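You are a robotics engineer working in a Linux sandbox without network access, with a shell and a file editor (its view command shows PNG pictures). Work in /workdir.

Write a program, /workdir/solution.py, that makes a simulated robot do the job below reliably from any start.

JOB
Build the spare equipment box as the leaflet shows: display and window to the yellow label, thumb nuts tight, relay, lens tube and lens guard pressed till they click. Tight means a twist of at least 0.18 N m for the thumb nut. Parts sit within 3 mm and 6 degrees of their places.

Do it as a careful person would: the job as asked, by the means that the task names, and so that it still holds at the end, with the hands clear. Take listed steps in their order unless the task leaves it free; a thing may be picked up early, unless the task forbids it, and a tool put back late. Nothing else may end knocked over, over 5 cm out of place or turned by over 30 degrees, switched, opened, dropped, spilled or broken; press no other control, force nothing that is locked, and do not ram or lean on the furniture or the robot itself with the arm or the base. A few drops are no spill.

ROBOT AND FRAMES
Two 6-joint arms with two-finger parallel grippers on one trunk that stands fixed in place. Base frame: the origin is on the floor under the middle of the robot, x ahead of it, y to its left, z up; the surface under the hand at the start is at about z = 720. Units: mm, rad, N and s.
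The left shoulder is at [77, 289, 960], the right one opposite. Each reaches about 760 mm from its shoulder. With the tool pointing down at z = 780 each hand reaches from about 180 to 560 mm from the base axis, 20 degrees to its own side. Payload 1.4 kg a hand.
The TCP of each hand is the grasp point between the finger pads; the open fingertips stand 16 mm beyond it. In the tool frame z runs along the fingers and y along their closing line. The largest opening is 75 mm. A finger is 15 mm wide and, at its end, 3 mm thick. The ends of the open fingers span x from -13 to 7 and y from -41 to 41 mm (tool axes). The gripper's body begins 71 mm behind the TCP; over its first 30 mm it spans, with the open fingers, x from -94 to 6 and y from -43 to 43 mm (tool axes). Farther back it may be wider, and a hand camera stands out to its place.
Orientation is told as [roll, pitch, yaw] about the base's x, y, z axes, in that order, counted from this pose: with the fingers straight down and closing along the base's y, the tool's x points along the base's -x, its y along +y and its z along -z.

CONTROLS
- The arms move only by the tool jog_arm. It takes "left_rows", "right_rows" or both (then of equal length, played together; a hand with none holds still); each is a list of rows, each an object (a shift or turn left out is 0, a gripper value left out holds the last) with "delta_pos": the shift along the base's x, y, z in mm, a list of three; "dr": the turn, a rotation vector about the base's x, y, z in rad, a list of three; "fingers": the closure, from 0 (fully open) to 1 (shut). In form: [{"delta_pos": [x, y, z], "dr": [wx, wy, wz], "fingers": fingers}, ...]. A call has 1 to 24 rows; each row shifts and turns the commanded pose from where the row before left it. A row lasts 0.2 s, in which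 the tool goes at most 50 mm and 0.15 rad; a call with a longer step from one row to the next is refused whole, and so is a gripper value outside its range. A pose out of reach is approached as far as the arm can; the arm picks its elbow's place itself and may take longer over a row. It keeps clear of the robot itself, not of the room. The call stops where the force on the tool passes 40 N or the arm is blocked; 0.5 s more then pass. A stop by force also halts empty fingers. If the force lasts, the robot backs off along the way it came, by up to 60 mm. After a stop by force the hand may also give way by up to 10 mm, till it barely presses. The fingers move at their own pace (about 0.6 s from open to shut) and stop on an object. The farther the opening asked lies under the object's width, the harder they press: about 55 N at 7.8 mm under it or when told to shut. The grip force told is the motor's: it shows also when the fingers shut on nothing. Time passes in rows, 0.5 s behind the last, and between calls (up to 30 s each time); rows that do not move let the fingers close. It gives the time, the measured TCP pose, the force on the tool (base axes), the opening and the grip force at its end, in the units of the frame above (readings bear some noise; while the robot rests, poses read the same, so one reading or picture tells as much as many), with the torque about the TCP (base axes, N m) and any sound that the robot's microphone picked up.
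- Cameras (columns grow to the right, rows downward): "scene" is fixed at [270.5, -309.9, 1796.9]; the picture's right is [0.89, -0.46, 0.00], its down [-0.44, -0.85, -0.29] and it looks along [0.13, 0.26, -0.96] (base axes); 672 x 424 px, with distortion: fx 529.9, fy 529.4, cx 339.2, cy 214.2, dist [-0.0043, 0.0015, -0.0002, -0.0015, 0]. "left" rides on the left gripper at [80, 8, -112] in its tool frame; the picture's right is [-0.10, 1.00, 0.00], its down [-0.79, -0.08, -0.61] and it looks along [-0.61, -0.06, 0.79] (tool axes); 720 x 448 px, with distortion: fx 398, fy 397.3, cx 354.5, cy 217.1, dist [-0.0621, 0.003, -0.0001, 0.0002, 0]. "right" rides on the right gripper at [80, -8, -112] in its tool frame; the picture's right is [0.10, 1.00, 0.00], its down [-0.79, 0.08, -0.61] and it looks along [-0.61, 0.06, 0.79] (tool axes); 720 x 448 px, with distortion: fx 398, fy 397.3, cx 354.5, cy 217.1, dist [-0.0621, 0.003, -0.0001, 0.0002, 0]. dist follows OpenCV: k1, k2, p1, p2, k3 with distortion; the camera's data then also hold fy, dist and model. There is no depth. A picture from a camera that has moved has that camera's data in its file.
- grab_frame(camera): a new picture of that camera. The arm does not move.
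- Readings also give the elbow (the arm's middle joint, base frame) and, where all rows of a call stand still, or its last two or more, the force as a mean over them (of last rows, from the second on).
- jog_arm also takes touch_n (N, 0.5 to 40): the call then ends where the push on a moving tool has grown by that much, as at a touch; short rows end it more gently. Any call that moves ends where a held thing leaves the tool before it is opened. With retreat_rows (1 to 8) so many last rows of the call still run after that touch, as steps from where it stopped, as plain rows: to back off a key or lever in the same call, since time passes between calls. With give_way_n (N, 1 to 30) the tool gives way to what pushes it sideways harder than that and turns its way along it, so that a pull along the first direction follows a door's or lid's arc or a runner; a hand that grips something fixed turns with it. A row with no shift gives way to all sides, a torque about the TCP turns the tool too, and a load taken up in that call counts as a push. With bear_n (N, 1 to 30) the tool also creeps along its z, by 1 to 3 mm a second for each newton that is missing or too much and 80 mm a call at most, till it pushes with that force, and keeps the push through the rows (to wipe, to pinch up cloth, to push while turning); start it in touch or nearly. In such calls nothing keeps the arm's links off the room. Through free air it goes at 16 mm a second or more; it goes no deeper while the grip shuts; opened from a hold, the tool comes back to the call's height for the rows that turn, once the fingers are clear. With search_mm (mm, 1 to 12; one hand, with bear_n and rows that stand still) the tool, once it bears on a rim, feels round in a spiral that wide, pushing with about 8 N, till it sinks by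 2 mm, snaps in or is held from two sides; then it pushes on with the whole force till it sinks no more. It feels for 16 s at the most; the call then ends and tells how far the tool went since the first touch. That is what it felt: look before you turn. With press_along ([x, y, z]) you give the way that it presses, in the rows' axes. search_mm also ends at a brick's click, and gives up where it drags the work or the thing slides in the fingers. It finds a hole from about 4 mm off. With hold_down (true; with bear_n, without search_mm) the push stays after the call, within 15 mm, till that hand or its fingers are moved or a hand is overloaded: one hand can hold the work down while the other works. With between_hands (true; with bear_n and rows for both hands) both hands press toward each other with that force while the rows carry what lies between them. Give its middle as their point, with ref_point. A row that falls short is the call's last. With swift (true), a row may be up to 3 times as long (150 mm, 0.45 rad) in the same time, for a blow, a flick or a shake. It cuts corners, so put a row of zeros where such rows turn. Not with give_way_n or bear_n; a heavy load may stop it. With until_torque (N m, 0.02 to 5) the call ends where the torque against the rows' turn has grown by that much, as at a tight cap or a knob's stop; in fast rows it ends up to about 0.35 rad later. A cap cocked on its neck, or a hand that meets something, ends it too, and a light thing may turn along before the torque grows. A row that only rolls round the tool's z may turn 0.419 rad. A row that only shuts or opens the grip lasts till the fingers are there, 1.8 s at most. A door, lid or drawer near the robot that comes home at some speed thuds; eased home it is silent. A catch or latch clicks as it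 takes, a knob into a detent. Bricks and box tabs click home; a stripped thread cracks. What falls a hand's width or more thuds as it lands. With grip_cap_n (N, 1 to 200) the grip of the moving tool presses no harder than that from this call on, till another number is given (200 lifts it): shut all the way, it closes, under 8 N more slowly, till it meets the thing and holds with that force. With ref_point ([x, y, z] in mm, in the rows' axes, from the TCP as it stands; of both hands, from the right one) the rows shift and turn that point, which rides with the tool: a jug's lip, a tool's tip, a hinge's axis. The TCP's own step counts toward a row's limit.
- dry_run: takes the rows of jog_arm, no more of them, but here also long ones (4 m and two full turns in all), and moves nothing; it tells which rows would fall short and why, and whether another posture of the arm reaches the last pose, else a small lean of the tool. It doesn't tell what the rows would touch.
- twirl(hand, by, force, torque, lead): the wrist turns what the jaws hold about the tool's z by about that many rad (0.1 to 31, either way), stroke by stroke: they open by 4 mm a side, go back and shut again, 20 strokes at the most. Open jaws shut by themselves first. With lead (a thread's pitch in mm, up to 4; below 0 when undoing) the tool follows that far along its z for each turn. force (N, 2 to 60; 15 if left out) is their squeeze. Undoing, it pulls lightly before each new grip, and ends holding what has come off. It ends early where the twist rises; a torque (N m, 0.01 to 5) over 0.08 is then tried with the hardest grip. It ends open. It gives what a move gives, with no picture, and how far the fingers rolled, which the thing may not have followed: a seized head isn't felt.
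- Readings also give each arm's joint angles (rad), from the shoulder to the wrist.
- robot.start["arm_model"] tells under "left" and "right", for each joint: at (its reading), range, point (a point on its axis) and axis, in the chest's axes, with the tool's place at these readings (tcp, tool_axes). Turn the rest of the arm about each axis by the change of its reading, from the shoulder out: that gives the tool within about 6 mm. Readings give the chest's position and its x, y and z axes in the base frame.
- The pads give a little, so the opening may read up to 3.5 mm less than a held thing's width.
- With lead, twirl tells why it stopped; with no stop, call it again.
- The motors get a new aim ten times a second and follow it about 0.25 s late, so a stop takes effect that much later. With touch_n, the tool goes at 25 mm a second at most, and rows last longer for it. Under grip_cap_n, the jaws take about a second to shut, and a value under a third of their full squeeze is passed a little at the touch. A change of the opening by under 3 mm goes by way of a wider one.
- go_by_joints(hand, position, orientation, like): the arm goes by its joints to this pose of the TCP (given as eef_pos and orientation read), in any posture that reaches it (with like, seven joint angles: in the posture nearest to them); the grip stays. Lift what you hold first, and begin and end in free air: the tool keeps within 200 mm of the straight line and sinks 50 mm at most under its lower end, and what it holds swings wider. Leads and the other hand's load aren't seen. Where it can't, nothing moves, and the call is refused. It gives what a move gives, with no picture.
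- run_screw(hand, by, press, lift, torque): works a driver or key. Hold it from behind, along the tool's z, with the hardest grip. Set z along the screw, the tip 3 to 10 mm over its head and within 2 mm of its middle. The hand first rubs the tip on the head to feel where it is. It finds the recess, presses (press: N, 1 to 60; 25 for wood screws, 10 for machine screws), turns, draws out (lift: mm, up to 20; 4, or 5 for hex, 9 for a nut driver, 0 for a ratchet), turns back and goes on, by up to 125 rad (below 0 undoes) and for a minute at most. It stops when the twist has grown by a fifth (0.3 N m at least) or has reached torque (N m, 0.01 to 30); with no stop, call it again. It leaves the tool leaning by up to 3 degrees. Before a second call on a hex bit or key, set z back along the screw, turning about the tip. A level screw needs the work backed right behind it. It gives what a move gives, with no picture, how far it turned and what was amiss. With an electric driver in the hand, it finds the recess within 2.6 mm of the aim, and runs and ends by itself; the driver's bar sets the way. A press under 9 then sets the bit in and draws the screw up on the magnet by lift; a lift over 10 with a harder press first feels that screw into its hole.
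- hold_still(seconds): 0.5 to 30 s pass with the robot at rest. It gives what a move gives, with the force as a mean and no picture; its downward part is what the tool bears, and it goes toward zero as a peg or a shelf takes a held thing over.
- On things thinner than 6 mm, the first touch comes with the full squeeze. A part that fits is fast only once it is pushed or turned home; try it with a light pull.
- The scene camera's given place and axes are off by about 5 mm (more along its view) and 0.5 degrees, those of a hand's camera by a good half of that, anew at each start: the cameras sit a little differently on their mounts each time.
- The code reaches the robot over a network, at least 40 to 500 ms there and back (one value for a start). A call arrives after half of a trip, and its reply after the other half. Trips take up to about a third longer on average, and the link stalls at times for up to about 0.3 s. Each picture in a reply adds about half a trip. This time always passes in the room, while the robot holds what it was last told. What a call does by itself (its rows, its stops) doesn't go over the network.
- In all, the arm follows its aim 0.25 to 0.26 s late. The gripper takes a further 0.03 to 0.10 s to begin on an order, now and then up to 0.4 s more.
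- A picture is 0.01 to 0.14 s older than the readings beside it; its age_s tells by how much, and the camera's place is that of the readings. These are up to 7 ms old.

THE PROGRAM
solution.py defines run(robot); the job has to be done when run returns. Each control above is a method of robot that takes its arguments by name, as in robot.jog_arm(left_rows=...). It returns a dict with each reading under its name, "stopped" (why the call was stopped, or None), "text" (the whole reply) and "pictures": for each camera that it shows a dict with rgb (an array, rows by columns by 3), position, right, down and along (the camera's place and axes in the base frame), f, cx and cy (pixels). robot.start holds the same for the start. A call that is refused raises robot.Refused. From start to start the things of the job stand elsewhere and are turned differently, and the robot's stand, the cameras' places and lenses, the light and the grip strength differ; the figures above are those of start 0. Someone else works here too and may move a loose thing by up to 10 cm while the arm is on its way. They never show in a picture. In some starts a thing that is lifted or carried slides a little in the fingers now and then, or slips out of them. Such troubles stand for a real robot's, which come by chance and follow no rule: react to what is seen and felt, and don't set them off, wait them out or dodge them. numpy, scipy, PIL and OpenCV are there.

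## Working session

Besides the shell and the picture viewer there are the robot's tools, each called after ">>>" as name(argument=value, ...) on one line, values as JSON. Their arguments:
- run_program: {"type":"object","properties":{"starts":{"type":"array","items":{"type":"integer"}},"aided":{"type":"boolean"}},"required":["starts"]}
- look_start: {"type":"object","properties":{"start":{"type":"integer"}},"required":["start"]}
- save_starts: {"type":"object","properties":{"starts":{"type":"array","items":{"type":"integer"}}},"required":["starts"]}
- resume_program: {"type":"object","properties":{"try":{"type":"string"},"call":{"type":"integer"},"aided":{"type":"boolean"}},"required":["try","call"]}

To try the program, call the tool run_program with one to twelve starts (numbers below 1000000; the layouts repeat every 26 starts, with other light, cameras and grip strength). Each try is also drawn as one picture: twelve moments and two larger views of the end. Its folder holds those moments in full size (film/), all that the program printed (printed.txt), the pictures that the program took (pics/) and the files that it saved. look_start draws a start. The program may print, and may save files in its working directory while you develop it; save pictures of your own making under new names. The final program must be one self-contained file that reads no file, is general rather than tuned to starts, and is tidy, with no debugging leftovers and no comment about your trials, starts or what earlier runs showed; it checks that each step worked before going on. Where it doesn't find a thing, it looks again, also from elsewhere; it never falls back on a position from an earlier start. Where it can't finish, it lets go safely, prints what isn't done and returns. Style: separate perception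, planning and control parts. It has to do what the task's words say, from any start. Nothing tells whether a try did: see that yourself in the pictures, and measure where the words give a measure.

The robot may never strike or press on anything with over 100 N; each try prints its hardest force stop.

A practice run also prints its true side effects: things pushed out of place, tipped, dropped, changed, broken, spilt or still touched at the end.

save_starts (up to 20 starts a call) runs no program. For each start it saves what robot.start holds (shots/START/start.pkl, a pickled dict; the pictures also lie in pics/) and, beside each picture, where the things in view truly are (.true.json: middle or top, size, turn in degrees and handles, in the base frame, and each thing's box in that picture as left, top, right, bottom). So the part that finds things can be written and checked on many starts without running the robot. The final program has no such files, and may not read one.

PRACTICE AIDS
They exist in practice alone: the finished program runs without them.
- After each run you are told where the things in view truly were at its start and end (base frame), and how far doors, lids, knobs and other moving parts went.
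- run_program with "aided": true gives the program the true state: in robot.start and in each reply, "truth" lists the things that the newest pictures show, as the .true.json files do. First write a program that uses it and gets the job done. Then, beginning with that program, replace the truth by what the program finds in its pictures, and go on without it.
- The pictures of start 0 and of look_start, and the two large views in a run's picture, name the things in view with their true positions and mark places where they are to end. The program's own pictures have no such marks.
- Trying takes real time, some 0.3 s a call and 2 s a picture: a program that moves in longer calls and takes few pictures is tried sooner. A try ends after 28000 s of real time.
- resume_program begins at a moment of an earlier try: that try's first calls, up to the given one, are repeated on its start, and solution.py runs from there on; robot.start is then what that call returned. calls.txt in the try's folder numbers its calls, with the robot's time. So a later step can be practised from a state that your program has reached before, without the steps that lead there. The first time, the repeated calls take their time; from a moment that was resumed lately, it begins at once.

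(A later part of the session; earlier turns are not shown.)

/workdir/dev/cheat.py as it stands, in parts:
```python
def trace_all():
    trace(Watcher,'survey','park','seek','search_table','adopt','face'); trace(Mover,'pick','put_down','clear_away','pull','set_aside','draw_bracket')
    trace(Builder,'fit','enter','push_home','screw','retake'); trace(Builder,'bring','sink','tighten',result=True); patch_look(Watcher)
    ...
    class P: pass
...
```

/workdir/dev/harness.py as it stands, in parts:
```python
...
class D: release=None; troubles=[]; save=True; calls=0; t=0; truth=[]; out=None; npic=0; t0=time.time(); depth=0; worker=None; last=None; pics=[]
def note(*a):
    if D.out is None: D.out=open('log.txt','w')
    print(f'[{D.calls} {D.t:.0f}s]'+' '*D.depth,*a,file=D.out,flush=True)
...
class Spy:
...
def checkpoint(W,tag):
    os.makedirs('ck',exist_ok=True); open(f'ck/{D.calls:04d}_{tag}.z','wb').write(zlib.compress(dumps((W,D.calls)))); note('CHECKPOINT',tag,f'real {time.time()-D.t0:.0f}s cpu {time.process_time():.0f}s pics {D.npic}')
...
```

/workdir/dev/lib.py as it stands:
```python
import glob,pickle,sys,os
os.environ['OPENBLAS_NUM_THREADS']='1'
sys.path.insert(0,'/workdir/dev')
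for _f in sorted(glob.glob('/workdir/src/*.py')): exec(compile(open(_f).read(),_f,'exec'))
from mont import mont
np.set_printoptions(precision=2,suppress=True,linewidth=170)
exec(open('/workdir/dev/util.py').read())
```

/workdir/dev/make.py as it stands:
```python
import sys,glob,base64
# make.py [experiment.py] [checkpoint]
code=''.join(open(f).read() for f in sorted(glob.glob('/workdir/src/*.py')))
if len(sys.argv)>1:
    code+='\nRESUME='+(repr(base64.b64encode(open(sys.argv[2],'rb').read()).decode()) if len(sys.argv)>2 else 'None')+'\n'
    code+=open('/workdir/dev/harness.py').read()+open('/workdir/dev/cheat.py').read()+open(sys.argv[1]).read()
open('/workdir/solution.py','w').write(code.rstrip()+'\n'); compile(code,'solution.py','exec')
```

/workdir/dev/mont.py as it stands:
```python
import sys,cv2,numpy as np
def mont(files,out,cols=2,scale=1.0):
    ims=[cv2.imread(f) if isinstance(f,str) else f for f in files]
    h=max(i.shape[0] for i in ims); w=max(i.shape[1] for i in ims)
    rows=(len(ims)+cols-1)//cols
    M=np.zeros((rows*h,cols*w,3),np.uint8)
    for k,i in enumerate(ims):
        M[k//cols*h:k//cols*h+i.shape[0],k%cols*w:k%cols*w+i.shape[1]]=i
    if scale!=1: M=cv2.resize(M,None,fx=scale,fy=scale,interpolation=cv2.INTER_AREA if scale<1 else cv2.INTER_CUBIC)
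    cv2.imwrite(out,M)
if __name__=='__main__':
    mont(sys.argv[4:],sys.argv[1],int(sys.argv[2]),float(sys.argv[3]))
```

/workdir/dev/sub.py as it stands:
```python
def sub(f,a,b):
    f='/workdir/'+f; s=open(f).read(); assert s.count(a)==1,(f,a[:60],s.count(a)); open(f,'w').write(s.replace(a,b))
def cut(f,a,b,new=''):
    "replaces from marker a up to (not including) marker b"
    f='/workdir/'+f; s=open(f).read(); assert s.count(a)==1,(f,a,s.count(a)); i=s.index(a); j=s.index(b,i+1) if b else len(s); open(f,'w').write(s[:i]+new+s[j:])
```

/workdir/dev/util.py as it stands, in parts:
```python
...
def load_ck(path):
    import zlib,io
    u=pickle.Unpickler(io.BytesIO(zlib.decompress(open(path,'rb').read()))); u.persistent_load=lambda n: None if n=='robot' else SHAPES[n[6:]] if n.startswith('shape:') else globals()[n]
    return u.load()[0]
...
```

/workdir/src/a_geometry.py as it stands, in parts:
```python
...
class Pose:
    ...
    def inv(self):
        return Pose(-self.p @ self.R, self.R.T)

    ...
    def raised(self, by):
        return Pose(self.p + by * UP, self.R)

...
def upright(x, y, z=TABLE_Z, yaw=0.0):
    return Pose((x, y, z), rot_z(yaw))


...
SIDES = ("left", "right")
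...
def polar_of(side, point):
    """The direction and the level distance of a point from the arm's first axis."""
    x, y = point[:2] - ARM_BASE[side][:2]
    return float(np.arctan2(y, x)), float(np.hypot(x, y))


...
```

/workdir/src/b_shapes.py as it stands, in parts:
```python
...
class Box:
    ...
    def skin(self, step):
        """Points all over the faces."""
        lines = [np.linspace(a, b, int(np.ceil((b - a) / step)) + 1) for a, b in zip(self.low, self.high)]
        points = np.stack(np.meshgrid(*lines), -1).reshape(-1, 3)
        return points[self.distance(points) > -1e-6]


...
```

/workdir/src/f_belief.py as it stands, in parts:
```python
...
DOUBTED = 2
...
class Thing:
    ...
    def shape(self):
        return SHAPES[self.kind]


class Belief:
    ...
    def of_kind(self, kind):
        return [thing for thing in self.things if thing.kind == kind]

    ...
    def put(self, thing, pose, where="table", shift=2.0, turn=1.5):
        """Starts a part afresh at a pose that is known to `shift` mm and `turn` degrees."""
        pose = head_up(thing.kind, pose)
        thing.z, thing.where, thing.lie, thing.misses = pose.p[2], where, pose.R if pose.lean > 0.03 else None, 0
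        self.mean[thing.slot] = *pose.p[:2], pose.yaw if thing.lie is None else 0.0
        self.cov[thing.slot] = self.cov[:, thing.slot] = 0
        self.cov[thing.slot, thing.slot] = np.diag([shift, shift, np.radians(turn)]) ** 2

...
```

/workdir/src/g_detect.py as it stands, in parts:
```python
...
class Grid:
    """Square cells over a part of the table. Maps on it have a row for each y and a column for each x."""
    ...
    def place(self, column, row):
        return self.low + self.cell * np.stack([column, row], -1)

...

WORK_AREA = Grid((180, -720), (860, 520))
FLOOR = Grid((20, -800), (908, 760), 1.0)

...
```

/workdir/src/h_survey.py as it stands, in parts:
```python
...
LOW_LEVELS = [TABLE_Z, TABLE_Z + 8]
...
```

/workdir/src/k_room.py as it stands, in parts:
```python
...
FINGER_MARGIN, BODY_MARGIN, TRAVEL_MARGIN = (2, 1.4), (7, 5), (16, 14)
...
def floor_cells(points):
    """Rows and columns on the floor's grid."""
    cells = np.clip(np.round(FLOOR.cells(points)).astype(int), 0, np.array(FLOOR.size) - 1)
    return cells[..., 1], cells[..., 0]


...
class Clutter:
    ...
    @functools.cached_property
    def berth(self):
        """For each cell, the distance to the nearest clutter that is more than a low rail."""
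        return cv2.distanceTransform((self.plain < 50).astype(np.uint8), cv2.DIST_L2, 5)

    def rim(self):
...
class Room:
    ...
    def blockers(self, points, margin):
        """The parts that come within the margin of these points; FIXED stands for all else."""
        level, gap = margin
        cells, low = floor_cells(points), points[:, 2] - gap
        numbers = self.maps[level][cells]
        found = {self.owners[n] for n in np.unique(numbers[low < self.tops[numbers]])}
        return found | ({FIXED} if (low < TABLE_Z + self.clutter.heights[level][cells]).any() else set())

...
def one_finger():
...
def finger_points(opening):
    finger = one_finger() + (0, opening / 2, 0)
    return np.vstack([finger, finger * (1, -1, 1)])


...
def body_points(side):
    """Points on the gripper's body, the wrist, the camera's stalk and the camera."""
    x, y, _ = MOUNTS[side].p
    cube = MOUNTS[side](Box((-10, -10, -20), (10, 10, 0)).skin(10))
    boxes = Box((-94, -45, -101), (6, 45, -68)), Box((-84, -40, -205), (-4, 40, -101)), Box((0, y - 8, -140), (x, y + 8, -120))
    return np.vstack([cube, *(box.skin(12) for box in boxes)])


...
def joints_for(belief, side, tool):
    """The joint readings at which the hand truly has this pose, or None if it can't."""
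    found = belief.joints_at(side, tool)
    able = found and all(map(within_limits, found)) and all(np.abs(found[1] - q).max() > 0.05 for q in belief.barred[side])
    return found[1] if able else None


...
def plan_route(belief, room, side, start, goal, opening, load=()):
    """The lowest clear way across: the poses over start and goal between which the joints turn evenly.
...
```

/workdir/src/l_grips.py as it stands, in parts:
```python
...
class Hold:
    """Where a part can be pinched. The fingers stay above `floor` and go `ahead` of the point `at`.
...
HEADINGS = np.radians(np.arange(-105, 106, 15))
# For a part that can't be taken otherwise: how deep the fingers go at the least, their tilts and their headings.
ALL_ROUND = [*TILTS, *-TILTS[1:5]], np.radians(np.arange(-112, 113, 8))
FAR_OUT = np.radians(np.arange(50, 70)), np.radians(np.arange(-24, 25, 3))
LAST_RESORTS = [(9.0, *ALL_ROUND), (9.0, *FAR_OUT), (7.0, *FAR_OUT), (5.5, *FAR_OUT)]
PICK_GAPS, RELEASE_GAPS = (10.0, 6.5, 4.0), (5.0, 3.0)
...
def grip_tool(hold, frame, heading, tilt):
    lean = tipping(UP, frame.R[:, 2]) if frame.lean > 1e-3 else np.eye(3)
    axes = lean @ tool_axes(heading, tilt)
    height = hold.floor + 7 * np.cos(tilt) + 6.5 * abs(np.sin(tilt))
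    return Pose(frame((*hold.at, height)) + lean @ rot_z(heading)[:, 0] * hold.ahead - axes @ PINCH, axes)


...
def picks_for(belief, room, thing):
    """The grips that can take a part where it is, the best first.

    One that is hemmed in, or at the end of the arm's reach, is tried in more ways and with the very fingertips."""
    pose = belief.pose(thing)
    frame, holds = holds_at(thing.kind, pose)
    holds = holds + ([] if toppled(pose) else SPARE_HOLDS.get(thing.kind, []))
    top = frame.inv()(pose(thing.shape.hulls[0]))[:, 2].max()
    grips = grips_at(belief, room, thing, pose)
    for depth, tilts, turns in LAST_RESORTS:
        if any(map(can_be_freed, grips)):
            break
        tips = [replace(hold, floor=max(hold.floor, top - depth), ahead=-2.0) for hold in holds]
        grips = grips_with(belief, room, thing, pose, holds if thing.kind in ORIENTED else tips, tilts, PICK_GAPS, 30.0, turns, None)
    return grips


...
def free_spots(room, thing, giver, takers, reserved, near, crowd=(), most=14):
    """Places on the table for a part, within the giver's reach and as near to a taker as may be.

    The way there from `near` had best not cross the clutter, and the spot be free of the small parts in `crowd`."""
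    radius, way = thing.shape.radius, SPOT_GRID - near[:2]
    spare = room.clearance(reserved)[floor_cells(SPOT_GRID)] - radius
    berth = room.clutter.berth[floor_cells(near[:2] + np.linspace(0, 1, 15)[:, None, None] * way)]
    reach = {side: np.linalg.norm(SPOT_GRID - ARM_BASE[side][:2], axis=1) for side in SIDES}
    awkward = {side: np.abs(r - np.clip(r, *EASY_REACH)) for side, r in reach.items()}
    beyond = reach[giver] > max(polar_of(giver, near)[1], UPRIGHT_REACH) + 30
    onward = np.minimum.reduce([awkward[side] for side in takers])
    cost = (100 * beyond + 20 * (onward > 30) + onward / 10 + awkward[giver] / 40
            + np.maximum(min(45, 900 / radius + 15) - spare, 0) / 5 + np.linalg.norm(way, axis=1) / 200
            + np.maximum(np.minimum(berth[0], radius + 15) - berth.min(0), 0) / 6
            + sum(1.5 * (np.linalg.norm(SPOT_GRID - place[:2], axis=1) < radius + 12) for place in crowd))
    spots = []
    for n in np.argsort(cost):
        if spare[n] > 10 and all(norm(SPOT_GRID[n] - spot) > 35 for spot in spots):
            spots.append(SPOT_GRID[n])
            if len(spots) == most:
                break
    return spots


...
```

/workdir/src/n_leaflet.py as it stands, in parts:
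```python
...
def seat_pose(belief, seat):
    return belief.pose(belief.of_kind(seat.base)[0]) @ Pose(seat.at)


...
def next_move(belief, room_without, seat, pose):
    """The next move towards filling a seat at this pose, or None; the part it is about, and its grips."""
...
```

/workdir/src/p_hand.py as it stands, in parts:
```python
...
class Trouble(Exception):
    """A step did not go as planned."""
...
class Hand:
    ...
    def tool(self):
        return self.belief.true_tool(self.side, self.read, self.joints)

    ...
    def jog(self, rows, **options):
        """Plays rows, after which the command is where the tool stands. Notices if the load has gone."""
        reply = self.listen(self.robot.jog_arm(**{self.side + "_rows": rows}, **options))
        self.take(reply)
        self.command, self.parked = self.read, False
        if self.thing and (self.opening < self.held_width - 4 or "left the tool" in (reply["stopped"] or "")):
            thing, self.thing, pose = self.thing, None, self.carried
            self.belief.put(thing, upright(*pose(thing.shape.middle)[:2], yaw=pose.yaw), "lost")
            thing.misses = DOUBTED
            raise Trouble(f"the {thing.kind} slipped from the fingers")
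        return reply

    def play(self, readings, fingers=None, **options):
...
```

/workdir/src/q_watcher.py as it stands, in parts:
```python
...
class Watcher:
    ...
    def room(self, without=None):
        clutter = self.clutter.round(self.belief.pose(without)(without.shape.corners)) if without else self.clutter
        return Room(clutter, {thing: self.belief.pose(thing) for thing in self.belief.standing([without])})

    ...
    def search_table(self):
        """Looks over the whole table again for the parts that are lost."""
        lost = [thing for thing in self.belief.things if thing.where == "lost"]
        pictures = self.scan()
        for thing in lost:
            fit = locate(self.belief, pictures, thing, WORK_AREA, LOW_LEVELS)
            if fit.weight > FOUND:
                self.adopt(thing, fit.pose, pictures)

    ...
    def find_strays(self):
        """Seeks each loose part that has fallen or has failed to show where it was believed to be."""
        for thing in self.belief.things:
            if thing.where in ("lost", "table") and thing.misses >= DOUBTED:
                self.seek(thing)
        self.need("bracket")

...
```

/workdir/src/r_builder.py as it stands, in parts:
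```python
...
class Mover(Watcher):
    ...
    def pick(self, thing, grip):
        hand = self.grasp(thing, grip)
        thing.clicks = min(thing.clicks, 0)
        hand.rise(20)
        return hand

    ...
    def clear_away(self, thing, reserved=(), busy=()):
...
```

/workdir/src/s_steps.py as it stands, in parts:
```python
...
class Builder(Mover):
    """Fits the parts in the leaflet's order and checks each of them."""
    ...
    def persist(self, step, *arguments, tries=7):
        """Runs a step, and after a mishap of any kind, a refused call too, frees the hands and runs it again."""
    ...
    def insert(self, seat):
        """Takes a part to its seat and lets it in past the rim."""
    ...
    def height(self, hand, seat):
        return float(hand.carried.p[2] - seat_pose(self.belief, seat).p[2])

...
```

```bash
cd /workdir; cp -r src /tmp/src_035; cat > /tmp/e.py <<'E'
import sys; sys.path.insert(0,'/workdir/dev')
from sub import sub
sub('src/p_hand.py','''            thing, self.thing, pose = self.thing, None, self.carried
            self.belief.put(thing, upright(*pose(thing.shape.middle)[:2], yaw=pose.yaw), "lost")
            thing.misses = DOUBTED
            raise Trouble(f"the {thing.kind} slipped from the fingers")
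        return reply
''','''            self.note_slip()
        return reply

    def note_slip(self):
        """The load has fallen; or, if the fingers are still apart, they have caught it again by its narrow top."""
        thing, pose = self.thing, self.carried
        if self.opening > 3:
            sunk = pose(thing.shape.corners)[:, 2].max() - self.tool(one_finger())[:, 2].min() - 4
            self.seen_load, self.held_width = self.seen_load @ pose.inv() @ pose.raised(-sunk), self.opening
            raise Trouble(f"the {thing.kind} slid in the fingers")
        self.belief.put(thing, upright(*pose(thing.shape.middle)[:2], yaw=pose.yaw), "lost")
        self.thing, thing.misses = None, DOUBTED
        raise Trouble(f"the {thing.kind} slipped from the fingers")
''')
sub('src/g_detect.py','''WORK_AREA = Grid((180, -720), (860, 520))
''','''WORK_AREA, WHOLE_TABLE = Grid((180, -720), (860, 520)), Grid((160, -780), (860, 740))
''')
sub('src/q_watcher.py','thing, WORK_AREA, LOW_LEVELS','thing, WHOLE_TABLE, LOW_LEVELS')
sub('src/k_room.py','''    def berth(self):
        """For each cell, the distance to the nearest clutter that is more than a low rail."""
        return cv2.distanceTransform((self.plain < 50).astype(np.uint8), cv2.DIST_L2, 5)
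''','''    def berths(self):
        """For each cell, the distances to the nearest clutter of low, middling and great height."""
        return np.dstack([cv2.distanceTransform((self.plain < level).astype(np.uint8), cv2.DIST_L2, 5) for level in (50, 70, 140)])
''')
sub('src/l_grips.py','''    berth = room.clutter.berth[floor''','''    berths = room.clutter.berths[floor''')
sub('src/l_grips.py','''np.maximum(np.minimum(berth[0], radius + 15) - berth.min(0), 0) / 6''','''np.maximum(np.minimum(berths[0], radius + 15) - berths.min(0), 0) @ (0.05, 0.1, 0.15)''')
sub('src/l_grips.py','''# For a part that can't be taken otherwise: how deep the fingers go at the least, their tilts and their headings.''',
'''# For a part that can't be taken otherwise: how deep the fingers go at the least, how far ahead, their tilts and their headings.''')
sub('src/l_grips.py','''np.arange(50, 70)''','''np.arange(50, 72)''')
sub('src/l_grips.py','''LAST_RESORTS = [(9.0, *ALL_ROUND), (9.0, *FAR_OUT), (7.0, *FAR_OUT), (5.5, *FAR_OUT)]''',
'''LAST_RESORTS = [(9, -2, *ALL_ROUND)] + [(*pinch, *FAR_OUT) for pinch in ((9, -2), (7, -2), (5.5, -2), (5.5, -4), (5.5, -6), (5, -7.5))]''')
sub('src/l_grips.py','''    for depth, tilts, turns in LAST_RESORTS:''','''    for depth, ahead, tilts, turns in LAST_RESORTS:''')
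sub('src/l_grips.py','''top - depth), ahead=-2.0)''','''top - depth), ahead=ahead)''')
sub('src/k_room.py','''Box((-10, -10, -20), (10, 10, 0)).skin(10)''','''Box((-10, -8, -18), (10, 8, 0)).skin(10)''')
E
python /tmp/e.py; grep -n "berth" src/*.py | cut -c1-160; cat > /tmp/b.py <<'E'
import sys,time; sys.path.insert(0,'/workdir/dev')
exec(open('/workdir/dev/lib.py').read())
for r in ('035_start139','034_start113'):
    W=load_ck(sorted(glob.glob(f'runs/{r}/ck/*.z'))[-1]); B=W.belief; B.barred={s:[] for s in SIDES}
    t=max((t for t in B.of_kind('sleeve') if t.where=='table'),key=lambda t:B.pose(t).p[0]); t0=time.time()
    g=picks_for(B,W.room(t),t); print(r,len(g),time.time()-t0)
    for x in g[:2]: print(x.hold,np.degrees(x.tilt),x.tool(body_points('left'))[:,2].min()-720,joints_for(B,'left',x.tool))
    m=next_move(B,W.room,W.todo[1],seat_pose(B,W.todo[1]))[0]; print(m and m.pose.p)
W=load_ck('runs/035_start154/ck/0253_damper.z'); B=W.belief
m=next_move(B,W.room,W.todo[1],seat_pose(B,W.todo[1]))[0]; print(m.pose.p)
print([e.p for e in plan_route(B,W.room(m.thing),'left',m.pick.tool.raised(20),m.place.tool.raised(20),46,(m.pick.tool.inv()@m.pick.pose)(m.thing.shape.skin))])
E
python /tmp/b.py
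```

```text
src/k_room.py:52:    def berths(self):
src/l_grips.py:234:    berths = room.clutter.berths[floor_cells(near[:2] + np.linspace(0, 1, 15)[:, None, None] * way)]
src/l_grips.py:241:            + np.maximum(np.minimum(berths[0], radius + 15) - berths.min(0), 0) @ (0.05, 0.1, 0.15)
035_start139 0 2.555678606033325
None
034_start113 0 2.5476417541503906
None
[326. 244. 720.]
[array([616.36, 265.92, 808.93]), array([324.81, 217.9 , 808.93])]
```

```bash
cd /workdir; sed -n 110,257p src/f_belief.py; sed -n 60,275p src/g_detect.py
```

```text
        x, y, yaw = self.mean[thing.slot]
        return Pose((x, y, thing.z), rot_z(yaw) if thing.lie is None else rot_z(yaw) @ thing.lie)

    def placed(self, things):
        return [(thing.shape, self.pose(thing)) for thing in things]

    def put(self, thing, pose, where="table", shift=2.0, turn=1.5):
        """Starts a part afresh at a pose that is known to `shift` mm and `turn` degrees."""
        pose = head_up(thing.kind, pose)
        thing.z, thing.where, thing.lie, thing.misses = pose.p[2], where, pose.R if pose.lean > 0.03 else None, 0
        self.mean[thing.slot] = *pose.p[:2], pose.yaw if thing.lie is None else 0.0
        self.cov[thing.slot] = self.cov[:, thing.slot] = 0
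        self.cov[thing.slot, thing.slot] = np.diag([shift, shift, np.radians(turn)]) ** 2

    def loosen(self, things, shift, turn):
        """Allows that these parts have moved as one."""
        centre, rates = self.pose(things[0]).p, np.zeros((len(self.mean), 3))
        for thing in things:
            x, y, _ = self.pose(thing).p - centre
            rates[thing.slot] = np.array([[1, 0, -y], [0, 1, x], [0, 0, 1]]) * (shift, shift, np.radians(turn))
        self.cov += rates @ rates.T

    def move_assembly(self, pose):
        """Puts the bracket at this pose, and all that is built on it along with it."""
        things = self.assembly()
        change = pose @ self.pose(things[0]).inv()
        for thing in things:
            self.put(thing, change @ self.pose(thing), "table" if thing is things[0] else "built", 0.5, 0.3)
        self.loosen(things, 2.0, 1.5)

    def turn_round(self, thing):
        """Gives a part half a turn where it stands."""
        if thing.kind == "bracket":
            self.move_assembly(self.pose(thing) @ Pose(R=rot_z(np.pi)))
        else:
            self.mean[thing.slot.stop - 1] += np.pi

    def note_joints(self, side, joints):
        """The drift fades as the posture changes; the first joint's play changes at the least move."""
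        change = np.abs(joints - self.last_joints[side])
        self.last_joints[side] = joints
        keep = np.full(6, np.exp(-change.sum() / 1.5 - 0.02))
        keep[0] = min(keep[0], max(1 - change[0] / 0.02, 0.6 * keep[0]))
        drift = np.arange(len(self.mean))[self.hands[side]][12:18]
        self.mean[drift] *= keep
        self.cov[drift] *= keep[:, None]
        self.cov[:, drift] *= keep
        spread = DRIFT_SPREAD + STRETCHED_SPREAD * np.clip((EASY_ELBOW + 0.15 - joints[2]) / 0.3, 0, 1)
        self.cov[drift, drift] += (1 - keep ** 2) * spread ** 2

    def shake(self, side, times):
        """Allows that the hand lies farther from where it is believed than it mostly does."""
        drift = np.arange(len(self.mean))[self.hands[side]][12:18]
        self.cov[drift, drift] += (times * DRIFT_SPREAD) ** 2

    def camera_rates(self, picture):
        """How the camera's twist about its lens depends on the state: an array 6 x n."""
        side = picture.side
        joints = joint_twists(side, picture.joints + self.offsets(side, picture.joints), picture.pose.p)
        frame, rates = np.eye(6), np.zeros((6, len(self.mean)))
        frame[:3, 3:] = np.cross(np.eye(3), picture.pose.p - self.zeroed[side].p).T
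        rates[:, self.hands[side]] = np.hstack([joints, np.kron(np.eye(2), picture.tool.R), joints, frame])
        return rates

    def edge_rates(self, picture, edges, things):
        """How the pixels of edges depend on the state: an array n x 2 x state."""
        rates = -pixel_rates(picture, edges.points, picture.pose.p) @ self.camera_rates(picture)
        for number, thing in enumerate(things):
            own = edges.group // 1000 == number
            rates[own, :, thing.slot] = pixel_rates(picture, edges.points[own], self.pose(thing).p)[..., [0, 1, 5]]
        return rates

    def observe(self, picture, blockers=(), ignored=()):
        """Fits all standing parts to the picture's edges. Gives each seen part's (score, edge count)."""
        self.aim(picture)
        things = [t for t in self.standing(ignored) if in_view(picture, t.shape, self.pose(t))]
        blockers = [*blockers, *self.placed(self.standing([*things, *ignored]))]
        start, root = self.mean.copy(), np.linalg.cholesky(self.cov + 1e-12 * np.eye(len(self.cov)))
        size, scores, trusted = len(start), {}, np.ones(len(things))
        total = np.zeros(size + 3 * len(things))
        for stage in ("search", "rough", "fine", "fine") if things else ():
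            edges = expected_edges(picture, self.placed(things), blockers)
            if len(edges) < 8:
                self.mean = start
                break
            rates, owner = self.edge_rates(picture, edges, things) @ root, edges.group // 1000
            if stage == "search":
                total[:size] = search_edges([(picture, edges, rates)])
            else:
                across = np.hstack([(edges.normals[:, :, None] * rates).sum(1), model_slack(edges, len(things))])
                reach, widths = EDGE_STAGES[stage]
                offsets, weights = edge_candidates(picture, edges, reach)
                total[size:] = 0
                step, share, information = settle(across, offsets, weights * trusted[owner, None], 0 * total, widths, total)
                total += step
                share = agreement(across @ step, offsets, weights, widths[-1])
                scores = {t: (float(share[owner == n].mean()), int((owner == n).sum()))
                          for n, t in enumerate(things) if (owner == n).any()}
                trusted = np.array([np.clip((scores.get(t, (0,))[0] - 0.2) / 0.2, 0.001, 1) for t in things])
            self.mean = start + root @ total[:size]
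            self.aim(picture)
        else:
            if things:
                self.cov = root @ np.linalg.inv(information)[:size, :size] @ root.T
        self.aim(picture)
        return scores


def follow_load(picture, shape, pose):
    """Fits a held part anew. It mostly stays put, but it may have slid down in the fingers, and a wide one may have swung."""
    def in_hand(shift, turn):
        return np.kron(np.eye(2), picture.tool.R) @ freedom_of(shift, turn)

    wide, pinch = shape.radius > 30, picture.tool(PINCH)
    best = fit_shape([picture], shape, pose, in_hand(0.3, (0.2, 0.5 if wide else 0.2, 0.2)), centre=pinch, search=0)
    trials = [(0.0, in_hand((0.5, 0.3, 4.5), (0.3, 2, 0.3)) if wide else freedom_of((0.3, 0.3, 4.5), 0.2), 0.05)]
    trials += [(swing, in_hand((2, 0.3, 4), (0.3, 5, 0.3)), 0.2) for swing in SWINGS if wide]
    for swing, freedom, margin in trials:
        start = pose.moved(np.array([0, 0, 0, *swing * picture.tool.R[:, 1]]), pinch)
        slid = fit_shape([picture], shape, start, freedom, centre=pinch)
        before, after = pose(shape.middle), slid.pose(shape.middle)
        if slid.score > best.score + margin + 0.2 * (after[2] > before[2]) and norm(picture.project(after) - picture.project(before)) > 1.5:
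            best = slid
        if best.score > 0.5:
            break
    return best


def model_slack(edges, count, pixels=0.3):
    """Lets each part's edges shift and swell a little in each picture, since no model is exact."""
    slack = np.zeros((len(edges), count, 3))
    for number in range(count):
        own = edges.group // 1000 == number
        if own.any():
            outward = unit(edges.pixels[own] - edges.pixels[own].mean(0))
            slack[own, number] = pixels * np.column_stack([edges.normals[own], (edges.normals[own] * outward).sum(1)])
    return slack.reshape(len(edges), -1)


def in_view(picture, shape, pose):
    middle = picture.pose.inv()(pose(shape.middle))
    if middle[2] < 30:
        return False
    margin = shape.reach / middle[2] * picture.focal[0]
    pixel = picture.pixels(middle)
    return bool((pixel > -margin).all() and (pixel < np.array(picture.free.shape[::-1]) + margin).all())



    def points(self):
        return self.place(*np.meshgrid(*map(np.arange, self.size)))

    def pixels(self, picture, z):
        """Each cell's pixel at the level z, and whether the picture shows it."""
        coarse = self.place(*np.meshgrid(*[np.arange(-4.5, n + 8, 8) for n in self.size]))
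        local = picture.pose.inv()(np.dstack([coarse, np.full(coarse.shape[:2], z)]))
        pixels = np.where(local[..., 2:] > 40, picture.pixels(local), -1e4).astype(np.float32)
        pixels = cv2.resize(pixels, None, fx=8, fy=8)[8:-8, 8:-8]
        return pixels, cv2.remap(picture.free, pixels, None, cv2.INTER_NEAREST)


WORK_AREA, WHOLE_TABLE = Grid((180, -720), (860, 520)), Grid((160, -780), (860, 740))
FLOOR = Grid((20, -800), (908, 760), 1.0)


def table_colour(pictures):
    """The table's colour as one camera sees it."""
    points = Grid((260, -540), (700, 320), 16).points.reshape(-1, 2)
    points = np.column_stack([points, np.full(len(points), TABLE_Z)])
    return np.median(np.vstack([p.colours(p.project(points[visible(p, points, ())])) for p in pictures]), 0)


def tones_of(picture, rgb):
    r, g, b = np.moveaxis(np.log((rgb + np.float32(6)) / (picture.table + 6).astype(np.float32)), -1, 0)
    return r - g, b - g, (r + g + b) / 3


def likeness(tones, names):
    """How well tones match one of the named colours, from 0 to 1."""
    def one(name):
        inside = [np.minimum(tone - low, high - tone) / soft
                  for tone, (low, high), soft in zip(tones, TONES[name], (0.06, 0.06, 0.2))]
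        return np.clip(np.minimum.reduce(inside) + 0.5, 0, 1)
    return np.maximum.reduce([one(name) for name in names.split()])


def paint_points(pose, eye, radius, z, face, middle=(0, 0)):
    """Points on a ring of a part's side or top, as far as it faces the eye."""
    away = pose.inv()(eye)
    a = np.arctan2(away[1], away[0]) + np.linspace(-1, 1, 9) * (0.7 if face == "side" else 2.8)
    points = pose(np.column_stack([middle[0] + radius * np.cos(a), middle[1] + radius * np.sin(a), 0 * a + z]))
    return points if face == "side" or away[2] > z + 0.2 * norm(away) else points[:0]


def seen_tones(picture, points, blockers=()):
    return tones_of(picture, picture.colours(picture.project(points[visible(picture, points, blockers)])))


def colour_match(pictures, kind, pose, blockers=()):
    """How well the pictures show the kind's colours at this pose, from 0 to 1."""
    shape, matches = SHAPES[kind], []
    core = pose(shape.middle + 0.6 * (shape.hulls[0] - shape.middle))
    for names, *place in [(BODIES[kind],)] if toppled(pose) else PAINTS[kind]:
        values = np.concatenate([likeness(seen_tones(p, paint_points(pose, p.pose.p, *place) if place else core, blockers), names)
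                                 for p in pictures])
        if len(values):
            matches.append((values.sum() + 0.5) / (len(values) + 1))
    return float(np.mean(matches) + min(matches)) / 2 if matches else 0.5


def ring_mean(image, cell, inner, outer):
    n = int(outer / cell + 1)
    radius = np.hypot(*np.mgrid[-n:n + 1, -n:n + 1]) * cell
    kernel = np.clip(np.minimum(outer - radius, radius - inner) / cell + 0.5, 0, 1)
    return cv2.filter2D(image, -1, (kernel / kernel.sum()).astype(np.float32))


def peaks(image, width, least, most):
    """Columns and rows of the highest local maxima."""
    rows, columns = np.nonzero((image >= cv2.dilate(image, np.ones((width, width), np.uint8))) & (image > least))
    order = np.argsort(-image[rows, columns])[:most]
    return columns[order], rows[order]


def blob_map(picture, kind, grid, level):
    """How much each cell looks like a blob of a small part's colour and size, and whether it shows well."""
    names, radius, z = BLOBS[kind]
    pixels, shown = grid.pixels(picture, level + z)
    tones = tones_of(picture, cv2.remap(picture.rgb, pixels, None, cv2.INTER_LINEAR))
    if names:
        cue = cv2.GaussianBlur(likeness(tones, names) * shown, (0, 0), 0.3 * radius / grid.cell)
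        value = ring_mean(cue, grid.cell, -9, radius) - 1.2 * ring_mean(cue, grid.cell, 1.7 * radius, 2.2 * radius)
    else:
        hole, rim, outside = (ring_mean(tones[2], grid.cell, *r) for r in ((-9, 2), (4, 6.5), (8.5, 11)))
        value = cv2.dilate(2 * (rim - np.maximum(hole, outside)) * (rim > -0.1), np.ones((3, 3), np.uint8))
    shown = shown * (np.hypot(*(grid.points - picture.pose.p[:2]).T).T < 1.8 * (picture.pose.p[2] - TABLE_Z))
    return np.clip(value, 0, 1) * shown, shown


def blob_guesses(pictures, kind, grid, level):
    """Poses at which the pictures, taken together, show a blob of a small part's colour and size."""
    values, shown = map(sum, zip(*(blob_map(picture, kind, grid, level) for picture in pictures)))
    value = cv2.blur((values / (shown + 0.5)).astype(np.float32), (3, 3))
    return [upright(*place, level) for place in grid.place(*peaks(value, 7, 0.06, 2 * COUNTS[kind] + 6))]


def outline_guesses(pictures, grid, points, ways, colours=None, most=10):
    """Level moves that bring an outline, and the colours inside it, to where the pictures taken together show them."""
    sums, tints, weights = 0.0, 0.0, 0.4
    for picture in pictures:
        pixels, shown = grid.pixels(picture, np.median(points[:, 2]))
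        shown = cv2.erode(shown, np.ones((3, 3), np.uint8))
        flat = cv2.remap(picture.rgb, pixels, None, cv2.INTER_LINEAR, borderMode=cv2.BORDER_REPLICATE)
        sums = sums + np.array([cv2.dilate(layer, np.ones((3, 3), np.uint8)) for layer in edge_layers(flat, shown)], np.float32)
        tints = tints + shown * (0.3 + 0.7 * likeness(tones_of(picture, flat), colours) if colours else 1.0)
        weights = weights + shown.astype(np.float32)
    layers = np.pad(sums / weights / 255, ((0, 0), (64, 64), (64, 64)))
    best, best_yaw = np.zeros(grid.size[::-1], np.float32), np.zeros(grid.size[::-1])
    for yaw in np.linspace(-np.pi, np.pi, 2 * int(max(0.6 * np.hypot(*points[:, :2].T).max(), 12)), endpoint=False):
        shifts = np.round(points @ rot_z(yaw).T / grid.cell).astype(int) + 64
        value = np.zeros_like(best)
        for (column, row, _), layer in zip(shifts, layer_of(ways @ rot_z(yaw + np.pi / 2).T)):
            value += layers[layer, row:row + grid.size[1], column:column + grid.size[0]]
        best_yaw[value > best] = yaw
        best = np.maximum(best, value)
    best = best / len(points) * (cv2.blur((tints / weights).astype(np.float32), (5, 5)) if colours else 1)
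    columns, rows = peaks(cv2.blur(best, (3, 3)), 11, 0.15, most)
    return [upright(*place, 0.0, yaw) for place, yaw in zip(grid.place(columns, rows), best_yaw[rows, columns])]


def face_guesses(pictures, kind, grid, level=TABLE_Z, most=10):
    """Poses at which the outline of a large part's face shows."""
    points, ways, _ = SHAPES[kind].edges(1e4 * UP, 9.0)
    face = np.abs(points[:, 2] - FACES[kind]) < 0.1
    return [move.raised(level) for move in outline_guesses(pictures, grid, points[face] + level * UP, ways[face], most=most)]


def toppled_guesses(pictures, kind, grid, level, lie):
    """Poses at which the outline shows that a part has from above when it lies so."""
    pose = resting(kind, lie, level * UP)
    points, ways, _ = SHAPES[kind].edges(pose.inv()(1e4 * UP), 3.0)
    return [move @ pose for move in outline_guesses(pictures, grid, pose(points), ways @ pose.R.T, BODIES[kind], 5)]


def plate_guess(pictures, grid, seed):
    """A pose, leaning any way, at which the plate covers the blue of the pictures and no more than that."""
    rim = np.vstack([edge[0] for edge in SHAPES["plate"].solids[0].edges(1e4 * UP, 14.0)])
    points = np.vstack([rim * share for share in (0.45, 0.93, 1.08)])
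    signs, draw = np.repeat([1.0, 1.0, -1.0], len(rim)), np.random.default_rng(seed)
    blues = [(likeness(tones_of(p, p.rgb), "blue") - 0.3).astype(np.float32) * p.free for p in pictures]
    trials = draw.uniform((*grid.low, TABLE_Z, -0.8, -0.8, 0), (*grid.place(*grid.size), TABLE_Z + 105, 0.8, 0.8, np.pi), (2500, 6))
    for spread in 0.82 ** np.arange(16):
        turns = (Rotation.from_rotvec(trials[:, 3:] * (1, 1, 0)) * Rotation.from_rotvec(trials[:, 3:] * UP)).as_matrix()
        placed = points @ turns.transpose(0, 2, 1) + trials[:, None, :3]
        values = sum(sample(blue, p.project(placed), border=cv2.BORDER_CONSTANT) @ signs for p, blue in zip(pictures, blues))
        order = np.argsort(50 * (placed[..., 2].min(1) < TABLE_Z - 5) - values)[:25]
        best = Pose(trials[order[0], :3], turns[order[0]])
        trials = np.vstack([trials[order], trials[order].repeat(24, 0) + spread * draw.normal(size=(600, 6)) * (14, 14, 18, 0.3, 0.3, 0.4)])
    return best


def best_views(pictures, shape, pose, blockers, most=5):
    """The pictures that show most of a shape from nearest."""
    corners = pose(shape.corners)
    worth = {p: visible(p, corners, blockers).mean() ** 2 / norm(p.pose.p - pose.p) for p in pictures if in_view(p, shape, pose)}
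    return sorted((p for p in worth if worth[p] > 0), key=worth.get, reverse=True)[:most]


def check_guess(pictures, kind, guess, blockers=()):
    """Fits a part near a guessed pose. The fit's score also counts its colours."""
    shape = SHAPES[kind]
    pictures = best_views(pictures, shape, guess, blockers)
    if not pictures or colour_match(pictures, kind, guess, blockers) < 0.12:
        return Fit(guess)
    freedom = freedom_of((3, 3, 0), (0, 0, 3)) if kind in FACES else freedom_of((3.5, 3.5, 2), (0, 0, 12))
    fit = fit_shape(pictures, shape, guess, freedom, blockers)
    rise = fit.pose.p[2] - guess.p[2]
    return Fit(fit.pose.raised(-rise * (abs(rise) < 3)), fit.score * colour_match(pictures, kind, fit.pose, blockers), fit.count)


def check_leaning(pictures, kind, guess, blockers):
    """Fits a part that may lean any way. A lean too small to be sure of is left out."""
    shape, pose = SHAPES[kind], guess
    pictures = best_views(pictures, shape, guess, blockers, 4)
    for shift, turn in (((6, 6, 9), (12, 12, 5)), (3, 5)):
        fit = fit_shape(pictures, shape, pose, freedom_of(shift, turn), blockers, search=4)
        pose = fit.pose
    if not fit.count or footing(kind, pose)[2] < TABLE_Z - 4:
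        return Fit(guess)
    if norm(vector_of(pose.R @ levelled(kind, pose).R.T)) < 0.035 + 1.5 / shape.reach:
        pose = levelled(kind, pose)
    return Fit(pose, fit.score * colour_match(pictures, kind, pose, blockers), fit.count)


def distinct(items, place_of, distance):
    """Those items that lie farther than the distance from all kept before them."""
    kept = []
    for item in items:
        if all(norm(place_of(item)[:2] - place_of(other)[:2]) > distance for other in kept):
            kept.append(item)
    return kept


def ranked(fits, kind):
    fits = sorted((fit for fit in fits if fit.count), key=lambda fit: -fit.weight)
    return distinct(fits, lambda fit: footing(kind, fit.pose), 10)


def find(pictures, kind, grid=WORK_AREA, blockers=(), level=TABLE_Z):
    """All places that look like an upright part of this kind on this level, the likeliest first."""
    guesses = (face_guesses if kind in FACES else blob_guesses)(pictures, kind, grid, level)
    yaws = np.arange(6) * np.pi / 6 if kind == "relay" else (0, np.pi) if kind in ("plate", "hood") else (0,)
    return ranked((check_guess(pictures, kind, g @ Pose(R=rot_z(yaw)), blockers) for g in guesses for yaw in yaws), kind)


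def find_toppled(pictures, kind, grid, blockers, level):
    """All places that look like a toppled part of this kind on this level, the likeliest first."""
    guesses = [guess for lie in LIES[kind] for guess in toppled_guesses(pictures, kind, grid, level, lie)]
    if kind not in LIKE_ENDS:
        guesses += [guess.moved((0, 0, 0, 0, 0, np.pi), footing(kind, guess)) for guess in guesses]
    return ranked((check_guess(pictures, kind, guess, blockers) for guess in guesses), kind)
```

```bash
cd /workdir; cat > /tmp/b.py <<'E'
import sys,time; sys.path.insert(0,'/workdir/dev')
exec(open('/workdir/dev/lib.py').read())
for r in ('035_start139','034_start113'):
    W=load_ck(sorted(glob.glob(f'runs/{r}/ck/*.z'))[-1]); B=W.belief; B.barred={s:[] for s in SIDES}
    t=max((t for t in B.of_kind('sleeve') if t.where=='table'),key=lambda t:B.pose(t).p[0]); pose=B.pose(t); room=W.room(t); side='left'
    bearing=polar_of(side,pose.p)[0]
    for turn in (-12,-6,0,6,12):
      for tilt in range(60,72,2):
        tool=grip_tool(Hold(14,40.6,ahead=-7.5),pose,bearing+np.radians(turn),np.radians(tilt)); P=tool(body_points(side)); low=P[P[:,2].argmin()]
        print(turn,tilt,[joints_for(B,side,tool.raised(z)) is not None for z in (0,30)],room.blockers(P,BODY_MARGIN),room.blockers(tool(finger_points(22)),FINGER_MARGIN),low,room.clutter.heights[7][floor_cells(low)])
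E
python /tmp/b.py
```

```text
-12 60 [False, False] set() set() [632.84 225.94 750.25] 0
-12 62 [False, False] set() set() [633.55 225.64 744.51] 0
-12 64 [False, False] set() set() [634.45 225.26 738.8 ] 0
-12 66 [False, False] set() set() [635.53 224.81 733.1 ] 0
-12 68 [False, False] set() set() [636.79 224.28 727.45] 0
-12 70 [False, True] {'fixed'} set() [638.22 223.67 721.83] 0
-6 60 [False, False] set() set() [626.85 209.27 750.25] 0
-6 62 [False, False] set() set() [627.59 209.04 744.51] 0
-6 64 [False, False] set() set() [628.52 208.76 738.8 ] 0
-6 66 [False, False] set() set() [629.64 208.42 733.1 ] 0
-6 68 [False, True] set() set() [630.95 208.03 727.45] 0
-6 70 [True, True] {'fixed'} set() [632.43 207.57 721.83] 0
0 60 [False, False] set() set() [622.63 192.06 750.25] 0
0 62 [False, False] set() set() [623.39 191.91 744.51] 0
0 64 [False, False] set() set() [624.35 191.73 738.8 ] 0
0 66 [False, False] set() set() [625.5  191.51 733.1 ] 0
0 68 [False, True] set() set() [626.84 191.25 727.45] 0
0 70 [True, True] {'fixed'} set() [628.37 190.96 721.83] 0
6 60 [False, False] set() set() [620.24 174.5  750.25] 0
6 62 [False, False] set() set() [621.01 174.44 744.51] 0
6 64 [False, False] set() set() [621.98 174.36 738.8 ] 0
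6 66 [False, False] set() set() [623.15 174.26 733.1 ] 0
6 68 [False, True] set() set() [624.51 174.14 727.45] 0
6 70 [True, True] {'fixed'} set() [626.06 174.01 721.83] 0
12 60 [False, False] set() set() [619.69 156.8  750.25] 0
12 62 [False, False] set() set() [620.47 156.81 744.51] 0
12 64 [False, False] set() set() [621.44 156.83 738.8 ] 0
12 66 [False, False] set() set() [622.61 156.85 733.1 ] 0
12 68 [False, False] set() set() [623.98 156.88 727.45] 0
12 70 [False, True] {'fixed'} set() [625.53 156.91 721.83] 0
-12 60 [False, False] set() set() [633.35 225.85 750.25] 0
-12 62 [False, False] set() set() [634.07 225.55 744.51] 0
-12 64 [False, False] set() set() [634.97 225.17 738.8 ] 0
-12 66 [False, False] set() set() [636.05 224.71 733.1 ] 0
-12 68 [False, False] set() set() [637.3  224.19 727.45] 0
-12 70 [False, True] {'fixed'} set() [638.74 223.58 721.83] 0
-6 60 [False, False] set() set() [627.36 209.18 750.25] 0
-6 62 [False, False] set() set() [628.11 208.95 744.51] 0
-6 64 [False, False] set() set() [629.04 208.67 738.8 ] 0
-6 66 [False, False] set() set() [630.16 208.33 733.1 ] 0
-6 68 [False, True] set() set() [631.46 207.93 727.45] 0
-6 70 [True, True] {'fixed'} set() [632.95 207.48 721.83] 0
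0 60 [False, False] set() set() [623.15 191.97 750.25] 0
0 62 [False, False] set() set() [623.91 191.82 744.51] 0
0 64 [False, False] set() set() [624.87 191.64 738.8 ] 0
0 66 [False, False] set() set() [626.02 191.42 733.1 ] 0
0 68 [False, True] set() set() [627.36 191.16 727.45] 0
0 70 [True, True] {'fixed'} set() [628.88 190.87 721.83] 0
6 60 [False, False] set() set() [620.75 174.41 750.25] 0
6 62 [False, False] set() set() [621.53 174.35 744.51] 0
6 64 [False, False] set() set() [622.5  174.26 738.8 ] 0
6 66 [False, False] set() set() [623.67 174.17 733.1 ] 0
6 68 [False, True] set() set() [625.02 174.05 727.45] 0
6 70 [True, True] {'fixed'} set() [626.57 173.92 721.83] 0
12 60 [False, False] set() set() [620.21 156.7  750.25] 0
12 62 [False, False] set() set() [620.99 156.72 744.51] 0
12 64 [False, False] set() set() [621.96 156.74 738.8 ] 0
12 66 [False, False] set() set() [623.13 156.76 733.1 ] 0
12 68 [False, False] set() set() [624.49 156.79 727.45] 0
12 70 [False, True] {'fixed'} set() [626.05 156.82 721.83] 0
```

```bash
cd /workdir; cat > /tmp/e.py <<'E'
import sys; sys.path.insert(0,'/workdir/dev')
from sub import sub
sub('src/k_room.py','''Box((-10, -8, -18), (10, 8, 0)).skin(10)''','''Box((-10, -7, -17), (10, 7, 0)).skin(10)''')
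E
python /tmp/e.py; cat > /tmp/b.py <<'E'
import sys,time; sys.path.insert(0,'/workdir/dev')
exec(open('/workdir/dev/lib.py').read())
for r in ('035_start139','034_start113'):
    W=load_ck(sorted(glob.glob(f'runs/{r}/ck/*.z'))[-1]); B=W.belief; B.barred={s:[] for s in SIDES}
    t=max((t for t in B.of_kind('sleeve') if t.where=='table'),key=lambda t:B.pose(t).p[0]); t0=time.time()
    g=picks_for(B,W.room(t),t); print(r,len(g),time.time()-t0)
    for x in g[:2]: print(x.hold,np.degrees(x.tilt),x.tool(body_points('left'))[:,2].min()-720,joints_for(B,'left',x.tool),x.tool(np.array([[7,0,16],[0,0,16]])))
    m=next_move(B,W.room,W.todo[1],seat_pose(B,W.todo[1]))[0]; print(m and m.pose.p)
E
python /tmp/b.py; grep -h "pick .* t6[0-9]" runs/03[0-5]*/log.txt | cut -c1-150; ls runs/035*/looks.pkl runs/034*/looks.pkl
```

```text
035_start139 10 2.5006024837493896
Hold(width=14, floor=np.float64(40.60000000000002), across=None, at=(0.0, 0.0), cost=0.0, ahead=-7.5) 69.0 5.871979012768975 [-0.18  1.58  0.45 -0.06  0.01  0.04] [[785.68 161.07 760.6 ]
 [788.14 160.59 767.14]]
Hold(width=14, floor=np.float64(40.60000000000002), across=None, at=(0.0, 0.0), cost=0.0, ahead=-7.5) 69.0 5.871979012768975 [-0.2   1.59  0.44 -0.05 -0.05  0.01] [[785.65 160.9  760.6 ]
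 [788.13 160.55 767.14]]
[338.  52. 720.]
034_start113 6 2.190385341644287
Hold(width=14, floor=np.float64(40.60000000000002), across=None, at=(0.0, 0.0), cost=0.0, ahead=-7.5) 69.0 5.871979012768975 [-0.19  1.59  0.43 -0.05  0.01  0.03] [[786.19 160.98 760.6 ]
 [788.66 160.5  767.14]]
Hold(width=14, floor=np.float64(40.60000000000002), across=None, at=(0.0, 0.0), cost=0.0, ahead=-7.5) 69.0 5.871979012768975 [-0.2   1.6   0.42 -0.04 -0.05  0.01] [[786.17 160.81 760.6 ]
 [788.65 160.46 767.14]]
[482. 160. 720.]
[331 694s] pick hood#15 G(right w15 t66 h-51 o35 c4.8 at[ 736. -420.  786.] )
[304 560s]   pick gauge#6 G(right w9.5 t60 h18 o30 c8.1 at[719. -81. 771.] )
[639 1071s]   pick hood#15 G(right w14 t66 h-51 o34 c4.6 at[ 734. -421.  786.] )
[303 566s]   pick gauge#6 G(right w9.5 t60 h18 o30 c8.1 at[719. -81. 771.] )ls: cannot access 'runs/035*/looks.pkl': No such file or directory
ls: cannot access 'runs/034*/looks.pkl': No such file or directory
```

```bash
cd /workdir; cat > /tmp/e.py <<'E'
import sys; sys.path.insert(0,'/workdir/dev')
from sub import sub
sub('src/l_grips.py','''((9, -2), (7, -2), (5.5, -2), (5.5, -4), (5.5, -6), (5, -7.5))''','''((9, -2), (7, -2), (5.5, -2), (5, -4), (4.5, -5.5), (4.5, -7))''')
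E
python /tmp/e.py; cat > dev/far.py <<'E'
trace_all()
def run(robot):
    robot=Spy(robot)
    try:
        W=Builder(robot); D.worker=W; B=W.belief
        W.persist(W.survey); W.stage='survey'; checkpoint(W,'survey')
        t=max((t for t in B.of_kind('sleeve') if t.where=='table'),key=lambda t:B.pose(t).p[0])
        def step():
            W.find_strays(); W.clear_away(t)
        W.persist(step,tries=2)
    except Exception: note(traceback.format_exc())
    print(f'calls {D.calls} pics {D.npic} cpu {time.process_time():.0f} troubles',list(dict.fromkeys(D.troubles))[:12])
E
python dev/make.py dev/far.py
```

```text
(no output)
```

>>> run_program(starts=[139,113], aided=true)

```text
start 139: the program ran to its end; ended at 119 s after 63 calls; force stops 0; side effects: none; picture: runs/036_start139/film.png
truly, at the start (base frame, mm): stud bracket middle [562.0, -135.0, 771.0], turned -88.0 degrees; damper middle [471.0, -77.0, 727.0], turned 51.0 degrees; spacer sleeve middle [789.0, 160.0, 743.0], turned 22.0 degrees; damper middle [523.0, 58.0, 727.0], turned 17.0 degrees; spacer sleeve middle [322.0, 46.0, 743.0], turned -54.0 degrees; damper middle [411.0, -68.0, 727.0], turned 21.0 degrees; spacer sleeve middle [447.0, 121.0, 743.0], turned -13.0 degrees; damper middle [478.0, -15.0, 727.0], turned -98.0 degrees; spacer sleeve middle [502.0, 96.0, 743.0], turned -60.0 degrees; carrier plate middle [678.0, 71.0, 727.0], turned -58.0 degrees; spare gauge middle [604.0, -312.0, 741.0], turned 105.0 degrees; backup cell middle [689.0, -54.0, 737.0], turned 45.0 degrees; drier cartridge middle [368.0, 116.0, 737.0], turned -121.0 degrees; hood middle [377.0, -197.0, 755.0], turned 103.0 degrees; thumb nut middle [666.0, -159.0, 727.0], turned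 -120.0 degrees; thumb nut middle [421.0, -502.0, 727.0], turned 58.0 degrees
truly, at the end (base frame, mm): stud bracket middle [562.0, -135.0, 771.0], turned -88.0 degrees; damper middle [471.0, -77.0, 727.0], turned 51.0 degrees; spacer sleeve middle [789.0, 160.0, 743.0], turned 22.0 degrees; damper middle [523.0, 58.0, 727.0], turned 17.0 degrees; spacer sleeve middle [322.0, 46.0, 743.0], turned -54.0 degrees; damper middle [411.0, -68.0, 727.0], turned 21.0 degrees; spacer sleeve middle [447.0, 121.0, 743.0], turned -13.0 degrees; damper middle [478.0, -15.0, 727.0], turned -98.0 degrees; spacer sleeve middle [502.0, 96.0, 743.0], turned -60.0 degrees; carrier plate middle [678.0, 71.0, 727.0], turned -58.0 degrees; spare gauge middle [604.0, -312.0, 741.0], turned 105.0 degrees; drier cartridge middle [368.0, 116.0, 737.0], turned -121.0 degrees; hood middle [377.0, -197.0, 755.0], turned 103.0 degrees; thumb nut middle [666.0, -159.0, 727.0], turned -120.0 degrees; thumb nut middle [421.0, -502.0, 727.0], turned 58.0 degrees; thumb nut middle [479.0, -532.0, 727.0], turned 139.0 degrees
calls 63 pics 30 cpu 31 troubles ['63:there is no clear way for the arm']

start 113: the program ran to its end; ended at 124 s after 64 calls; force stops 0; side effects: none; picture: runs/036_start113/film.png
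truly, at the start (base frame, mm): stud bracket middle [562.0, -135.0, 771.0], turned -88.0 degrees; damper middle [471.0, -77.0, 727.0], turned 51.0 degrees; spacer sleeve middle [789.0, 160.0, 743.0], turned 22.0 degrees; damper middle [523.0, 58.0, 727.0], turned 17.0 degrees; spacer sleeve middle [322.0, 46.0, 743.0], turned -54.0 degrees; damper middle [411.0, -68.0, 727.0], turned 21.0 degrees; spacer sleeve middle [447.0, 121.0, 743.0], turned -13.0 degrees; damper middle [478.0, -15.0, 727.0], turned -98.0 degrees; spacer sleeve middle [502.0, 96.0, 743.0], turned -60.0 degrees; carrier plate middle [678.0, 71.0, 727.0], turned -58.0 degrees; spare gauge middle [604.0, -312.0, 741.0], turned 105.0 degrees; backup cell middle [689.0, -54.0, 737.0], turned 45.0 degrees; drier cartridge middle [368.0, 116.0, 737.0], turned -121.0 degrees; hood middle [377.0, -197.0, 755.0], turned 103.0 degrees; thumb nut middle [666.0, -159.0, 727.0], turned -120.0 degrees; thumb nut middle [421.0, -502.0, 727.0], turned 58.0 degrees
truly, at the end (base frame, mm): stud bracket middle [562.0, -135.0, 771.0], turned -88.0 degrees; damper middle [471.0, -77.0, 727.0], turned 51.0 degrees; spacer sleeve middle [789.0, 160.0, 743.0], turned 22.0 degrees; damper middle [523.0, 58.0, 727.0], turned 17.0 degrees; spacer sleeve middle [322.0, 46.0, 743.0], turned -54.0 degrees; damper middle [411.0, -68.0, 727.0], turned 21.0 degrees; spacer sleeve middle [447.0, 121.0, 743.0], turned -13.0 degrees; damper middle [478.0, -15.0, 727.0], turned -98.0 degrees; spacer sleeve middle [502.0, 96.0, 743.0], turned -60.0 degrees; carrier plate middle [678.0, 71.0, 727.0], turned -58.0 degrees; spare gauge middle [604.0, -312.0, 741.0], turned 105.0 degrees; backup cell middle [689.0, -54.0,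 737.0], turned 45.0 degrees; drier cartridge middle [368.0, 116.0, 737.0], turned -121.0 degrees; hood middle [377.0, -197.0, 755.0], turned 103.0 degrees; thumb nut middle [666.0, -159.0, 727.0], turned -120.0 degrees; thumb nut middle [421.0, -502.0, 727.0], turned 58.0 degrees
calls 64 pics 30 cpu 32 troubles ['64:there is no clear way for the arm']
```

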